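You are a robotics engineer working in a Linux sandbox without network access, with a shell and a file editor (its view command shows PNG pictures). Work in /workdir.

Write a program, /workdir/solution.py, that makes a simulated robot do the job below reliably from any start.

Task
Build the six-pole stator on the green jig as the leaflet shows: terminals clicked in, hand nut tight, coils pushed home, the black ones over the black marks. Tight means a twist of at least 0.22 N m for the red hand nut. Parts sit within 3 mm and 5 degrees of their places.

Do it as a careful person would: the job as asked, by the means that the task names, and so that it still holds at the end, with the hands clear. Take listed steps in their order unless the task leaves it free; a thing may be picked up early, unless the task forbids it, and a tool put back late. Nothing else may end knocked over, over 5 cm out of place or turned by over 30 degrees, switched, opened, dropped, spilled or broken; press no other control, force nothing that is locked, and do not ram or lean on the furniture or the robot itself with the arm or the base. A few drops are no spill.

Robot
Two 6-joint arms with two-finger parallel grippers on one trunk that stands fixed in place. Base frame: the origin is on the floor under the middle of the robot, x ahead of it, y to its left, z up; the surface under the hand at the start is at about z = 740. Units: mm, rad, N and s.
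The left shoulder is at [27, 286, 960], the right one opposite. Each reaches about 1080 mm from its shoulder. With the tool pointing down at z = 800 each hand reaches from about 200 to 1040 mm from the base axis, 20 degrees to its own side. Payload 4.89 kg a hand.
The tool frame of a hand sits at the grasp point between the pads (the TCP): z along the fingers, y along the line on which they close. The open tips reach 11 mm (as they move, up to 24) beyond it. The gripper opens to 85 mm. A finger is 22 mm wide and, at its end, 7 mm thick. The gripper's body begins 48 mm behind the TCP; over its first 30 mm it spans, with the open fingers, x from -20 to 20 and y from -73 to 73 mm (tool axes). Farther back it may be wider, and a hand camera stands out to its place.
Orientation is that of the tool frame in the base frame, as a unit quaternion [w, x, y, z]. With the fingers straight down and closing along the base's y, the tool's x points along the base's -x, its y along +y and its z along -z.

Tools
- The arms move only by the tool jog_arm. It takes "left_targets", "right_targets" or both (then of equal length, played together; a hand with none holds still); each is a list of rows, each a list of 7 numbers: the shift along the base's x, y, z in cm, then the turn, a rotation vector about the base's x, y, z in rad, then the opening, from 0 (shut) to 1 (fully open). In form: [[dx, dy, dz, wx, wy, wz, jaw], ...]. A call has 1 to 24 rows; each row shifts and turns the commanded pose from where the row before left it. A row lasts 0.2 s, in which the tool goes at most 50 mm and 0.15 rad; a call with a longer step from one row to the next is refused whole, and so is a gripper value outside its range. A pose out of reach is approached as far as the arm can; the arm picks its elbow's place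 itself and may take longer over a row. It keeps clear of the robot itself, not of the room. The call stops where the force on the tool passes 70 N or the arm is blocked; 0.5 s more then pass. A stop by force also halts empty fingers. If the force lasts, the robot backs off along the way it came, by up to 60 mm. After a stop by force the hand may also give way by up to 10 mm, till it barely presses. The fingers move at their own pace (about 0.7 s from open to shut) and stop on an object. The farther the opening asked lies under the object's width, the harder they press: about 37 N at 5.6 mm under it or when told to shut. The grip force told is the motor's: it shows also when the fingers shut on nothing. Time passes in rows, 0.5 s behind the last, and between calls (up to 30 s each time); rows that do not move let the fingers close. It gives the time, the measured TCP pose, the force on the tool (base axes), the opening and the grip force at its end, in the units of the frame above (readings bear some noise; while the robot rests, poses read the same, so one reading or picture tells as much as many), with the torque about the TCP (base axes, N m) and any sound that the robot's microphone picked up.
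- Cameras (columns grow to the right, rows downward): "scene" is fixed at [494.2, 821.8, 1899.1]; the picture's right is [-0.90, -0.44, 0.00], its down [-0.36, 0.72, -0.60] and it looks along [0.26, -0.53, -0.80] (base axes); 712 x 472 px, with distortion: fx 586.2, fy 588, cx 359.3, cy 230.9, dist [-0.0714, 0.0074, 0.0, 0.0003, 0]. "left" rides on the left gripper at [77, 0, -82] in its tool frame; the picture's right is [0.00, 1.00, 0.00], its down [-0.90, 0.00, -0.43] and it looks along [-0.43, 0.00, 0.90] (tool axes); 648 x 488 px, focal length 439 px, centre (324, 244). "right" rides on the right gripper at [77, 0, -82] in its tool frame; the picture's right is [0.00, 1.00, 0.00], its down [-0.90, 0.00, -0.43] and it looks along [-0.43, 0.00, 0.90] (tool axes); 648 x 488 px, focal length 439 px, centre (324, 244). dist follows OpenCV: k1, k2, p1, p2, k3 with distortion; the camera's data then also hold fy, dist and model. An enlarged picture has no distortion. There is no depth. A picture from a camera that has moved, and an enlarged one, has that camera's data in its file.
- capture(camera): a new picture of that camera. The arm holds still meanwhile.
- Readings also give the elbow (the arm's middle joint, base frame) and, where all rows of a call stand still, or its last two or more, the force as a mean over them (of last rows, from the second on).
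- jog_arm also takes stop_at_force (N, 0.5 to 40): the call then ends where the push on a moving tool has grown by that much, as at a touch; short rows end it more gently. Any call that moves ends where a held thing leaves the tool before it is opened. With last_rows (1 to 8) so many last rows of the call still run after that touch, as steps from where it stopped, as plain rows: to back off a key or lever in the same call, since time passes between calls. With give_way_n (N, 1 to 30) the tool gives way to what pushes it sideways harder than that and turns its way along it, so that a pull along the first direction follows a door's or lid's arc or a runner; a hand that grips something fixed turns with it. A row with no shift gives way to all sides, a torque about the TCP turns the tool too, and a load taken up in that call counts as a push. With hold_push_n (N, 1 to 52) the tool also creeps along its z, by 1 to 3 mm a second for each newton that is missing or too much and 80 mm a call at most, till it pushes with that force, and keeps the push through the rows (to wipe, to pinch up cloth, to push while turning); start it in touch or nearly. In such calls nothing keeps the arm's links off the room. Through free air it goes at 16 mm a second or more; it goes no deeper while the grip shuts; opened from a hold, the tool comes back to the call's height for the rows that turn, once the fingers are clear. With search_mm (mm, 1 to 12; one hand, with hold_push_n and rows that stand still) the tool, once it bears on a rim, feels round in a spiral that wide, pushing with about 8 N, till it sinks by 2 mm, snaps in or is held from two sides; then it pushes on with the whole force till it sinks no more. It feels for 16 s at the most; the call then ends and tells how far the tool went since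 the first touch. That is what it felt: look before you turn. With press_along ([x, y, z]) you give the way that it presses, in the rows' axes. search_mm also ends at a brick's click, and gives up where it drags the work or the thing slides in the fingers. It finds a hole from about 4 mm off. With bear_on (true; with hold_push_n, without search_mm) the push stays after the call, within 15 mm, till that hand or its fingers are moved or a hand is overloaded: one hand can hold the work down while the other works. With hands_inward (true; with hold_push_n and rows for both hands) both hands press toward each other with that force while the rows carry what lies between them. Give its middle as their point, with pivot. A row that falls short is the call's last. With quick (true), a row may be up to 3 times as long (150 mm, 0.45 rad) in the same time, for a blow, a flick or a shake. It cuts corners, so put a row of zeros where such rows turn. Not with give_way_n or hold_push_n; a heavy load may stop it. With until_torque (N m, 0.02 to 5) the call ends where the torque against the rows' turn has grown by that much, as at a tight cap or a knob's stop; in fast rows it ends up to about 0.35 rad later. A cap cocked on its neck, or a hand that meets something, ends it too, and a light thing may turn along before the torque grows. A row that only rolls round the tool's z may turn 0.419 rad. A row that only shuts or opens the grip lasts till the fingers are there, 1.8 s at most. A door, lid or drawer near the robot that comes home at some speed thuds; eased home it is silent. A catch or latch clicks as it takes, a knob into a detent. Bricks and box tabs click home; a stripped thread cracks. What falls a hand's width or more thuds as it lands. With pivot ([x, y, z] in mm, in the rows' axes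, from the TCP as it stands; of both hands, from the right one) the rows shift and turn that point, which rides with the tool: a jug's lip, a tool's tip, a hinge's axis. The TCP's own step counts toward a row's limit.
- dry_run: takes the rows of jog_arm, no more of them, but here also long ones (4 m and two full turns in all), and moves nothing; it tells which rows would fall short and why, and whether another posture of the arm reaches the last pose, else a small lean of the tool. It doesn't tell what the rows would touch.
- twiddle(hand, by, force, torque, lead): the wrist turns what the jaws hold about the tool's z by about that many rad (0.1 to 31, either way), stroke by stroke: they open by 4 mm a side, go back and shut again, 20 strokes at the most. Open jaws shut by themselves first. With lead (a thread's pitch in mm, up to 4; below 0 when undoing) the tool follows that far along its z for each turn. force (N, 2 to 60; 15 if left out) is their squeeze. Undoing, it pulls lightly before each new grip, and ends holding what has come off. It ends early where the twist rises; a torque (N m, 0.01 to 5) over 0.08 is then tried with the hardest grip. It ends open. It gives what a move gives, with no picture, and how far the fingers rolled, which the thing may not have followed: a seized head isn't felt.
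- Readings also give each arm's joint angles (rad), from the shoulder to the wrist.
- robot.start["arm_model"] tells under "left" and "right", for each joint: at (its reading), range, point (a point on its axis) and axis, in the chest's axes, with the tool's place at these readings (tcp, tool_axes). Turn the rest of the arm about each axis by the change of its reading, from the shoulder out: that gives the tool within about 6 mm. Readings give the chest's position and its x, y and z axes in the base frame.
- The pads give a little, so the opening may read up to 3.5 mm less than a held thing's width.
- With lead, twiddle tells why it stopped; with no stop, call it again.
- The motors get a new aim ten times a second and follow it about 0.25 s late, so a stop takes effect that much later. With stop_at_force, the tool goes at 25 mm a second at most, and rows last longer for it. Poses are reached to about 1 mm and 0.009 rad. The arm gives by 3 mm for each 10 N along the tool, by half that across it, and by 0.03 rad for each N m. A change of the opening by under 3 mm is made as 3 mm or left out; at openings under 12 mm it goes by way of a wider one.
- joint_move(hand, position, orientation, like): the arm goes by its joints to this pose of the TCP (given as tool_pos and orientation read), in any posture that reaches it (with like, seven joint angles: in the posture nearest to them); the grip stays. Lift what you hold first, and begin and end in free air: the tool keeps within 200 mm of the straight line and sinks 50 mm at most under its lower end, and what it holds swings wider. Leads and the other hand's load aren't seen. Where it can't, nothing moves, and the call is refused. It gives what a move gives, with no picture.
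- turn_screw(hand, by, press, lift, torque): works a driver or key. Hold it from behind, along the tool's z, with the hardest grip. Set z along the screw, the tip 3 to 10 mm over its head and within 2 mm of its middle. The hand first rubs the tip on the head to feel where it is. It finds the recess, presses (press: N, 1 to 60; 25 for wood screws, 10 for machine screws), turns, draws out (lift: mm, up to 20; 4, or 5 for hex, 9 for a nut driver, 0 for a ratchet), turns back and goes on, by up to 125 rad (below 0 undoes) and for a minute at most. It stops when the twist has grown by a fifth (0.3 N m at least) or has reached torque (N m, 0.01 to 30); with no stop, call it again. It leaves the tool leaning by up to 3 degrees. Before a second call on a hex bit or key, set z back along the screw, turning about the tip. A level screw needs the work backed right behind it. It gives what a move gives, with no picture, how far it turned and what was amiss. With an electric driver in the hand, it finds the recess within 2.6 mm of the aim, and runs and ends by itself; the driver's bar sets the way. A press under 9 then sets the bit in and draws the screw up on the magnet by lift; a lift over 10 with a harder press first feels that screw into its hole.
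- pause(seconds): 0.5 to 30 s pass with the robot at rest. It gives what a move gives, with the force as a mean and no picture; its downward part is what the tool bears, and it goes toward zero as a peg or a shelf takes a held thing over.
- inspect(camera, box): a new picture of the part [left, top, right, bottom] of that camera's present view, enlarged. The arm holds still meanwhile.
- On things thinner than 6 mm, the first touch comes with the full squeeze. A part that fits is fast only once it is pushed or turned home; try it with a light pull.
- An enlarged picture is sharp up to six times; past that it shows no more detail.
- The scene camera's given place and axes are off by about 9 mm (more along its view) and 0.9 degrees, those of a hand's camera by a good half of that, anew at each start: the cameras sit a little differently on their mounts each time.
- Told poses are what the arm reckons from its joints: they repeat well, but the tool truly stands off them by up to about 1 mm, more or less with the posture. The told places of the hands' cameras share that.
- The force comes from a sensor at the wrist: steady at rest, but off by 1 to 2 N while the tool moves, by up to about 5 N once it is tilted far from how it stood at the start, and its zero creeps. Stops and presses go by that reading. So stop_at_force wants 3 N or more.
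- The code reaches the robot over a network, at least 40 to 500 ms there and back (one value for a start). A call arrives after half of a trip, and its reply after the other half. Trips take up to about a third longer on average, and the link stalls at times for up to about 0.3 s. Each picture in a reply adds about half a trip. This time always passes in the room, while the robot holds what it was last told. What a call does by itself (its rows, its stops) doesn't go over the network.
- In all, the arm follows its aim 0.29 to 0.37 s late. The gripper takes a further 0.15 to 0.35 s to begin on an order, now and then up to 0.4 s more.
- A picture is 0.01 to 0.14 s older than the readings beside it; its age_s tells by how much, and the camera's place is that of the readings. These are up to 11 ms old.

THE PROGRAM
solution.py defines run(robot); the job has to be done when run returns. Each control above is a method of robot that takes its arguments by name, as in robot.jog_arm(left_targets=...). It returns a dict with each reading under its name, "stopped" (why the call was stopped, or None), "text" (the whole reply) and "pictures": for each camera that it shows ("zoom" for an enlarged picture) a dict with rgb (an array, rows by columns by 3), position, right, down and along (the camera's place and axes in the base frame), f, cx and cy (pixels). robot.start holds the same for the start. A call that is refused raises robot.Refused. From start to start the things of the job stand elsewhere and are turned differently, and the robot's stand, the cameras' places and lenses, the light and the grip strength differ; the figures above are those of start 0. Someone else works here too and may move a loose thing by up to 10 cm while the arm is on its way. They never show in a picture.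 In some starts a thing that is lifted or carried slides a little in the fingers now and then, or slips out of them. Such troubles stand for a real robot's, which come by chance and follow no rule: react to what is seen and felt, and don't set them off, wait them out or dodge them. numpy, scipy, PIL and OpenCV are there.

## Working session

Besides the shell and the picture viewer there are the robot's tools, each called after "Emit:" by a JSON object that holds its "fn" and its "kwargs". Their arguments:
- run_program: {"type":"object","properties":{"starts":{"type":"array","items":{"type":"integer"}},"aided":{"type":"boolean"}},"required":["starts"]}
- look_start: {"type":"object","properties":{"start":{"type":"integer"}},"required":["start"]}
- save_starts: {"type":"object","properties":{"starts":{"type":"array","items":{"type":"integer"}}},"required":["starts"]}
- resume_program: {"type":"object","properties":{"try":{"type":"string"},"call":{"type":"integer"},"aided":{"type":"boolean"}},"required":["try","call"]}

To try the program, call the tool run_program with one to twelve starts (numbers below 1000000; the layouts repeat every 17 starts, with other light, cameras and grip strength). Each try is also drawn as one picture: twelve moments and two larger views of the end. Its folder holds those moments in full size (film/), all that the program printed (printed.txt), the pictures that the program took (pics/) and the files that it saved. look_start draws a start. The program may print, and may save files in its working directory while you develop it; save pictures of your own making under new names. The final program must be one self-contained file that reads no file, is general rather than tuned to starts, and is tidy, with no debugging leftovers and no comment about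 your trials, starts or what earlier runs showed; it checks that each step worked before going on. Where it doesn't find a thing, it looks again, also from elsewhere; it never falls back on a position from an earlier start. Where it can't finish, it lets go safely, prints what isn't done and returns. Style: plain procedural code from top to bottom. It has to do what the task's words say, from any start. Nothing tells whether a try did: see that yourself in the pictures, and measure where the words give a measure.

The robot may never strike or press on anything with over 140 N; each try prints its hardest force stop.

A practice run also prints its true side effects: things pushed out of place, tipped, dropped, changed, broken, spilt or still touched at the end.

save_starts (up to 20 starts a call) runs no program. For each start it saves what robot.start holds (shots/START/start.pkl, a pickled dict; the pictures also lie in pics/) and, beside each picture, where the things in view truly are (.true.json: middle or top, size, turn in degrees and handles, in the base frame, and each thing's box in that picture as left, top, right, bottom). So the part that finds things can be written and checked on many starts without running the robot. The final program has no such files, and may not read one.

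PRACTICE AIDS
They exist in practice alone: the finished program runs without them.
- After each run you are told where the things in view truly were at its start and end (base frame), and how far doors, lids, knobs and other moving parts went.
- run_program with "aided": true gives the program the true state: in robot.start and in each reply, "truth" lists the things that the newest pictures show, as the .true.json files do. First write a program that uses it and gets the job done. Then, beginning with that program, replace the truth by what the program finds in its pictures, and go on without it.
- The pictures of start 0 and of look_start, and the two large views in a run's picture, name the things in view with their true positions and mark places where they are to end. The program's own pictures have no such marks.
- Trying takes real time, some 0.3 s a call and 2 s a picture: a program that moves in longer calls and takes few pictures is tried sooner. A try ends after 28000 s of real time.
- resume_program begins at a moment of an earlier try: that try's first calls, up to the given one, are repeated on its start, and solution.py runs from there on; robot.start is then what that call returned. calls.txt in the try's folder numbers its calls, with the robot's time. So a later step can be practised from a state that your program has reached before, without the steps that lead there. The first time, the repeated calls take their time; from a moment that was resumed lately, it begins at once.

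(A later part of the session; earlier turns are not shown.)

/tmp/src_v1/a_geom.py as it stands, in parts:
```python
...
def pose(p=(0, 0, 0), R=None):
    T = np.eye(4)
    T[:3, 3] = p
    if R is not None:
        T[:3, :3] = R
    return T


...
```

View /tmp/m.png

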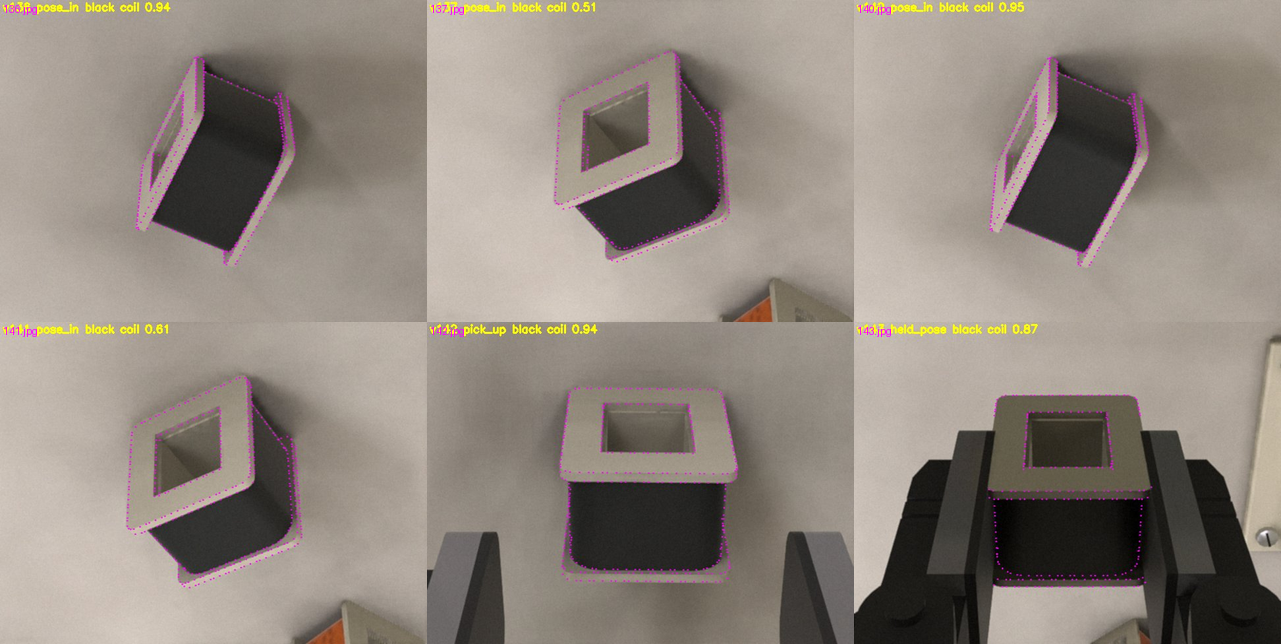

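```bash
cd /workdir && cat > dev/tr.sh <<'E'
#!/bin/bash
# tr.sh RUN from to
sed -n "$2,$3p" /workdir/runs/$1/trace.txt | awk '/fit\[pose_in\]|fit\[seated_gap\]|fit\[held_pose\]/{k=$1; for(i=1;i<=NF;i++) if($i=="share"){s=$(i+1); v=$(i-1)}; if(k==pk&&v==pv){printf " %s",s} else {if(pk!="")print ""; printf "   %s %s %s",k,v,s}; pk=k;pv=v;next} {if(pk!="")print ""; pk=""; print}' | grep -v -E "^ *> (best_|true_grip|line_up|slide_in|seated_gap|finish|free_hands)|< free_hands|< best_(move|handover) None" | sed -e 's/jog_arm //; s/stop_at_force/sf/; s/ M\[[^]]*\]//; s/stop=None//; s/; the commanded pose.*heard/ heard/; s/; the commanded pose.*//' | cut -c1-${4:-190}
E
chmod +x dev/tr.sh; dev/tr.sh 011_start3 478 570; echo; dev/tr.sh 011_start6 470 660
```

```text
 < finish True cpu0
< do_step True cpu3
> do_step <step collar [ 0.  0. 20.]> t=578.5 call=281
 > examine <collar [ 897.  -317.8  751.1] up[-0.  0.  1.] s0.73 rise0.00> t=578.5 call=281
   fit[pose_in] v105 0.84 0.12 0.14 0.12
 < examine <collar [ 896.8 -317.6  751.1] up[-0.  0.  1.] s1.00 rise-0.15> cpu2
 < best_move (<right w32.0 o45.0 c0.0 tilt0 tool[ 897. -318.  775.] G[ 0.   0.  33.5]>, <right w32.0 o45.0 c0.5 tilt0 tool[669.   1. 840.] G[ 0.   0.  33.5]>) cpu0
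 > pick_up <collar [ 896.8 -317.6  751.1] up[-0.  0.  1.] s0.50 rise-0.15> <right w32.0 o45.0 c0.0 tilt0 tool[ 897. -318.  775.] G[ 0.   0.  33.5]> t=590.8 call=287
  fit[pick_up] collar v106 share 0.00 moved [0. 0. 0.] [0. 0. 0.]
 < pick_up False cpu0
 > examine <collar [668.   64.9 757. ] up[ 1. -0.  0.] s0.59 rise0.00> t=595.1 call=289
   fit[pose_in] v109 0.18 0.29 0.19 0.20 0.31 0.17 0.21 0.18 0.18 0.20 0.24 0.20 0.16 0.21
 < examine None cpu4
 > search collar [667.98  64.91 757.01] t=607.1 call=295
 < search None cpu9
 > examine <collar [ 896.8 -317.6  751.1] up[-0.  0.  1.] s0.50 rise-0.15> t=643.6 call=310
   fit[pose_in] v119 0.00 0.00 0.00 0.00 0.00 0.00 0.00 0.00 0.00 0.00 0.00 0.00 0.00 0.00
 < examine None cpu3
 > search collar [ 896.78 -317.58  751.1 ] t=651.6 call=315
  > examine <collar [ 796.2 -180.8  757.1] up[ 1. -0.  0.] s0.71 rise0.00> t=656.8 call=317
   fit[pose_in] v123 0.09 0.10 0.24 0.09 0.15 0.15 0.09 0.11 0.09 0.27 0.11 0.11 0.10 0.31
  < examine None cpu4
 < search None cpu10
 > examine <collar [ 863.2 -379.6  750.9] up[ 0. -0.  1.] s0.83 rise0.00> t=690.7 call=334
   fit[pose_in] v132 0.80 0.11 0.13 0.08
 < examine <collar [ 863.7 -379.6  751.1] up[-0. -0.  1.] s1.00 rise-0.32> cpu1
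 < best_move (<right w32.0 o45.0 c0.0 tilt0 tool[ 864. -380.  775.] G[ 0.   0.  33.5]>, <right w32.0 o45.0 c0.5 tilt0 tool[669.   1. 840.] G[ 0.   0.  33.5]>) cpu0
 > pick_up <collar [ 863.7 -379.6  751.1] up[-0. -0.  1.] s0.50 rise-0.32> <right w32.0 o45.0 c0.0 tilt0 tool[ 864. -380.  775.] G[ 0.   0.  33.5]> t=696.6 call=339
  fit[pick_up] collar v133 share 0.92 moved [ 0.37  0.08 -0.13] [ 0.   0.1 -0.5]
  #342 right {'sf': 5.0} pos[864.6, -380.1, 774.1] F[0.7, 0.6, 1.4] open 45.2 g0.0  
  #343 right {} pos[864.6, -380.1, 774.3] F[0.5, 0.8, 1.7] open 32.0 g25.7  
  #344 right {'sf': 15.0} pos[864.3, -380.1, 804.3] F[0.8, 0.5, 0.0] open 32.0 g26.0  
 < pick_up True cpu0
   fit[held_pose] v134 0.94
   < true_grip [ 0.15 -0.23 34.3 ] r[ -0.2 179.6   0.1] cpu0
   #347 right {'sf': 6.0} pos[670.0, -0.3, 873.5] F[0.1, -0.4, 1.1] open 32.0 g26.3  
   fit[held_pose] v135 0.97
   fit[seat_in] jig v135 share 0.94 moved [ 0.09  0.18 -0.01] [-0.   0.   0.1]
  < line_up [669.73   1.11 835.2 ] r[-46.8 173.5   0.2] cpu0
  #349 right {'sf': 8.0} pos[670.1, 0.5, 845.8] F[0.6, 0.1, 1.5] open 32.0 g26.0  
  #350 right {'sf': 8.0} pos[669.8, 0.7, 841.1] F[0.6, 0.0, 0.4] open 32.0 g25.6  

 > examine <terminal [590.7 -61.1 746.6] up[1. 0. 0.] s1.01 rise0.00> t=657.7 call=277
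   fit[pose_in] v104 0.79 0.38 0.32 0.31
 < examine <terminal [590.3 -60.5 745.8] up[1.   0.01 0.  ] s1.00 rise-0.74> cpu1
 < best_handover (<right w8.8 o21.8 c0.1 tilt0 tool[600. -55. 766.] G[20.6  0.  -1.8]>, <None w8.8 oNone c0.0 tilt45 tool[601.  25. 876.] G[ 0.   0.  35.2]>, <left w8.8 o21.8 c0.0 tilt0 tool
 > pick_up <terminal [590.3 -60.5 745.8] up[1.   0.01 0.  ] s0.50 rise-0.74> <right w8.8 o21.8 c0.1 tilt0 tool[600. -55. 766.] G[20.6  0.  -1.8]> t=665.5 call=282
  fit[pick_up] terminal v105 share 0.00 moved [0.05 0.01 0.  ] [-0.  0.  0.]
 < pick_up False cpu0
 > examine <terminal [858.9 -89.3 745.9] up[1. 0. 0.] s0.61 rise0.00> t=670.4 call=284
   fit[pose_in] v108 0.19 0.17 0.22 0.14 0.22 0.25 0.33 0.22 0.30 0.26 0.19 0.35 0.37 0.22
 < examine None cpu4
 > search terminal [858.89 -89.3  745.86] t=679.8 call=289
 < search None cpu8
 > examine <terminal [590.3 -60.5 745.8] up[1.   0.01 0.  ] s0.50 rise-0.74> t=725.6 call=305
   fit[pose_in] v118 0.00 0.00 0.00 0.00 0.00 0.00 0.00 0.00 0.00 0.00 0.00 0.00 0.00 0.00
 < examine None cpu4
 > search terminal [590.31 -60.47 745.84] t=735.5 call=310
 < search None cpu8
 > examine <terminal [561.9 -15.8 745.7] up[ 1.  0. -0.] s0.84 rise0.00> t=780.9 call=326
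   fit[pose_in] v128 0.76 0.35 0.30 0.37
 < examine <terminal [561.5 -15.8 745.8] up[1.   0.01 0.  ] s1.00 rise0.16> cpu2
 < best_handover (<right w8.8 o21.8 c0.0 tilt0 tool[571. -10. 766.] G[20.6  0.  -1.8]>, <None w8.8 oNone c0.0 tilt45 tool[601.  25. 876.] G[ 0.   0.  35.2]>, <left w8.8 o21.8 c0.0 tilt0 tool
 > pick_up <terminal [561.5 -15.8 745.8] up[1.   0.01 0.  ] s0.50 rise0.16> <right w8.8 o21.8 c0.0 tilt0 tool[571. -10. 766.] G[20.6  0.  -1.8]> t=790.1 call=331
  fit[pick_up] terminal v129 share 0.83 moved [ 0.17 -0.05  0.02] [-0.  0. -0.]
  #334 right {'sf': 5.0} pos[572.0, -10.3, 766.4] F[-0.1, 0.5, -0.4] open 21.7 g0.1  
  #335 right {} pos[571.8, -10.2, 765.3] F[-0.2, 0.5, -0.2] open 8.7 g43.9  
  #336 right {'sf': 15.0} pos[571.7, -10.4, 796.2] F[-0.2, 0.5, -1.3] open 8.7 g44.1  
 < pick_up True cpu0
 > hand_over terminal <right w8.8 o21.8 c0.0 tilt0 tool[571. -10. 766.] G[20.6  0.  -1.8]> <None w8.8 oNone c0.0 tilt45 tool[601.  25. 876.] G[ 0.   0.  35.2]> <left w8.8 o21.8 c0.0 tilt0 to
  #337 right {} pos[582.6, -12.9, 858.3] F[-0.6, 0.5, -0.4] open 0.0 g35.2 stop=stopped in row 10 (right hand): the held thing left the tool heard: thud | stopped in row 10 (right hand): the
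 < hand_over False cpu0
 > search terminal [582.28  -6.78 839.9 ] t=806.9 call=337
  > examine <terminal [553.6   1.6 750.9] up[-0. -0. -1.] s0.56 rise0.00> t=810.2 call=339
   fit[pose_in] v133 0.87 0.87 0.32 0.28
  < examine <terminal [553.2   1.2 745.8] up[ 1.  0. -0.] s1.00 rise-0.06> cpu2
 < search <terminal [553.2   1.2 745.8] up[ 1.  0. -0.] s1.00 rise-0.06> cpu3
 < best_handover (<right w8.8 o21.8 c0.2 tilt0 tool[563.  -4. 766.] G[20.6  0.  -1.8]>, <None w8.8 oNone c0.0 tilt45 tool[601.  25. 876.] G[ 0.   0.  35.2]>, <left w8.8 o21.8 c0.0 tilt0 tool
 > pick_up <terminal [553.2   1.2 745.8] up[ 1.  0. -0.] s0.50 rise-0.06> <right w8.8 o21.8 c0.2 tilt0 tool[563.  -4. 766.] G[20.6  0.  -1.8]> t=824.6 call=345
  fit[pick_up] terminal v134 share 0.83 moved [-0.04  0.44  0.12] [ 0.   0.  -0.3]
  #349 right {'sf': 5.0} pos[563.7, -4.0, 765.9] F[-0.3, 0.4, -0.4] open 21.7 g0.2  
  #350 right {} pos[563.8, -4.0, 766.0] F[-0.2, 0.5, -0.4] open 8.7 g43.7  
  #351 right {'sf': 15.0} pos[563.5, -4.3, 795.9] F[-0.3, 0.6, -1.4] open 8.7 g43.5  
 < pick_up True cpu0
 > hand_over terminal <right w8.8 o21.8 c0.2 tilt0 tool[563.  -4. 766.] G[20.6  0.  -1.8]> <None w8.8 oNone c0.0 tilt45 tool[601.  25. 876.] G[ 0.   0.  35.2]> <left w8.8 o21.8 c0.0 tilt0 to
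   fit[held_pose] v135 0.86
  < true_grip [20.63 -0.1  -2.5 ] r[ -0.2 -89.8   0.1] cpu0
  #355 left {} pos[600.9, 68.7, 919.0] F[-0.8, 0.5, 0.9] open 20.7 g0.0  
  fit[hand_over] terminal v136 share 0.89 moved [-0.01 -0.01  0.8 ] [-0.   0.   0.1]
  fit[hand_over] terminal v136 share 0.89 moved [0.27 0.51 0.43] [0.  0.1 0. ]
  fit[hand_over] terminal v137 share 0.92 moved [ 0.06 -0.16  0.3 ] [ 0.  -0.1  0.2]
  fit[hand_over] terminal v137 share 0.91 moved [0.05 0.11 0.13] [ 0.1 -0.1  0.1]
  #360 left {'sf': 5.0} pos[599.3, 27.2, 877.8] F[-0.9, 0.6, 1.9] open 20.7 g0.1  
  #361 left {} pos[599.6, 27.2, 877.9] F[0.5, 0.4, 1.8] open 8.7 g43.9  
  #362 right {} pos[600.2, -15.8, 864.5] F[-1.6, 1.2, 0.1] open 18.4 g0.1  
 < hand_over True cpu0
   fit[held_pose] v138 0.89
   < true_grip [-1.59 -0.11 35.98] r[  0.  177.9   0.3] cpu0
   #368 left {'sf': 6.0} pos[746.8, -0.3, 841.7] F[-0.4, 1.9, 1.3] open 8.7 g43.6  
   fit[held_pose] v139 0.92
   fit[seat_in] plate v139 share 0.88 moved [-0.63  0.11  0.57] [-0. -0.  1.]
  < line_up [746.85  -0.94 833.26] r[ 21.8 176.5  -0.4] cpu0
  #370 left {'sf': 26.0} pos[746.7, -0.2, 831.7] F[-4.8, 3.9, 18.7] open 8.7 g43.7  heard: snap
 < slide_in True cpu0
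 #371 left {} pos[746.7, -0.2, 831.7] F[-0.2, 1.8, 0.6] open 21.7 g0.0  
   fit[seat_in] plate v140 share 0.88 moved [-0.49  0.29  0.59] [-0.  -0.   0.4]
   fit[seated_gap] v140 0.93 0.93 0.92 0.58
  < seated_gap 0.01 cpu0
 < finish True cpu0
< do_step True cpu42
> do_step <step collar [ 0.  0. 20.]> t=894.1 call=373
 > examine <collar [ 788.6 -130.2  750.7] up[-0.01  0.    1.  ] s0.89 rise0.00> t=894.1 call=373
   fit[pose_in] v143 0.90 0.17 0.17 0.13
 < examine <collar [ 788.1 -129.7  751.4] up[0. 0. 1.] s1.00 rise-0.06> cpu1
 < best_move (<right w32.0 o45.0 c0.0 tilt0 tool[ 788. -130.  775.] G[ 0.   0.  33.5]>, <right w32.0 o45.0 c0.5 tilt0 tool[771.  -1. 841.] G[ 0.   0.  33.5]>) cpu0
 > pick_up <collar [ 788.1 -129.7  751.4] up[0. 0. 1.] s0.50 rise-0.06> <right w32.0 o45.0 c0.0 tilt0 tool[ 788. -130.  775.] G[ 0.   0.  33.5]> t=908.2 call=379
  fit[pick_up] collar v144 share 0.97 moved [-0.01  0.16 -0.43] [-0.   0.1  0.6]
  #382 right {'sf': 5.0} pos[788.5, -129.4, 773.6] F[0.1, 0.9, -0.7] open 45.2 g0.1  
  #383 right {} pos[788.5, -129.4, 773.8] F[0.1, 1.2, -0.5] open 31.9 g44.2  
  #384 right {'sf': 15.0} pos[788.5, -129.3, 803.8] F[0.6, 0.3, -2.1] open 31.9 g43.8  
 < pick_up True cpu0
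   #385 right {} pos[778.2, -57.1, 890.1] F[0.1, 0.7, -0.4] open 0.0 g35.2 stop=stopped in row 6 (right hand): the held thing left the tool heard: thud | stopped in row 6 (right hand): the h
  < line_up None cpu0
 < slide_in False cpu0
 #387 right {} pos[777.9, -56.6, 919.7] F[-0.1, 0.6, -1.5] open 85.1 g0.0  
   fit[seat_in] jig v145 share 0.95 moved [-0.03  0.05  0.11] [-0. -0. -0.]
   fit[seated_gap] v145 0.13 0.21 0.25 0.23
  < seated_gap None cpu0
 < finish False cpu0
 > search collar [778.13 -56.97 890.77] t=927.5 call=388
  > examine <collar [ 807.7 -200.4  751.3] up[-0. -0.  1.] s0.90 rise0.00> t=930.0 call=390
   fit[pose_in] v149 0.92 0.12 0.13 0.17
  < examine <collar [ 808.  -200.3  751.4] up[ 0. -0.  1.] s1.00 rise-0.68> cpu2
 < search <collar [ 808.  -200.3  751.4] up[ 0. -0.  1.] s1.00 rise-0.68> cpu3
 < best_move (<right w32.0 o45.0 c0.0 tilt0 tool[ 808. -200.  775.] G[ 0.   0.  33.5]>, <right w32.0 o45.0 c0.5 tilt0 tool[771.  -1. 841.] G[ 0.   0.  33.5]>) cpu0
 > pick_up <collar [ 808.  -200.3  751.4] up[ 0. -0.  1.] s0.50 rise-0.68> <right w32.0 o45.0 c0.0 tilt0 tool[ 808. -200.  775.] G[ 0.   0.  33.5]> t=938.8 call=395
  fit[pick_up] collar v150 share 0.98 moved [ 0.12 -0.03 -0.04] [-0.   0.1  0.6]
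  #398 right {'sf': 5.0} pos[808.3, -199.9, 774.2] F[0.0, 0.6, -1.0] open 45.2 g0.1  
  #399 right {} pos[808.4, -200.0, 774.3] F[-0.4, 0.5, -0.8] open 31.2 g43.4  
  #400 right {'sf': 15.0} pos[808.2, -200.1, 804.1] F[-0.2, 0.9, -2.1] open 31.2 g43.5  
 < pick_up True cpu0
   fit[held_pose] v151 0.95
   < true_grip [ 0.03  0.07 34.23] r[  0.1 179.8  -0.1] cpu0
   #403 right {'sf': 6.0} pos[770.4, -1.4, 872.8] F[-0.2, 0.8, -0.8] open 31.2 g44.3  
   fit[held_pose] v152 0.98
   fit[seat_in] jig v152 share 1.00 moved [ 0.02 -0.03 -0.13] [-0.1  0.  -0.1]
  < line_up [770.76  -1.01 835.34] r[-23.2 178.3  -0. ] cpu0
  #405 right {'sf': 8.0} pos[770.3, -0.6, 843.8] F[0.0, 0.6, -1.5] open 30.8 g43.6  
  #406 right {'sf': 8.0} pos[770.1, -0.5, 840.4] F[0.1, 0.7, -1.3] open 30.8 g44.0  
 < slide_in True cpu0
 #407 right {} pos[770.1, -0.5, 840.5] F[0.3, 0.7, -0.6] open 44.8 g0.1  
   fit[seat_in] jig v153 share 0.97 moved [-0.16  0.12  0.06] [-0.1 -0.  -0. ]
```

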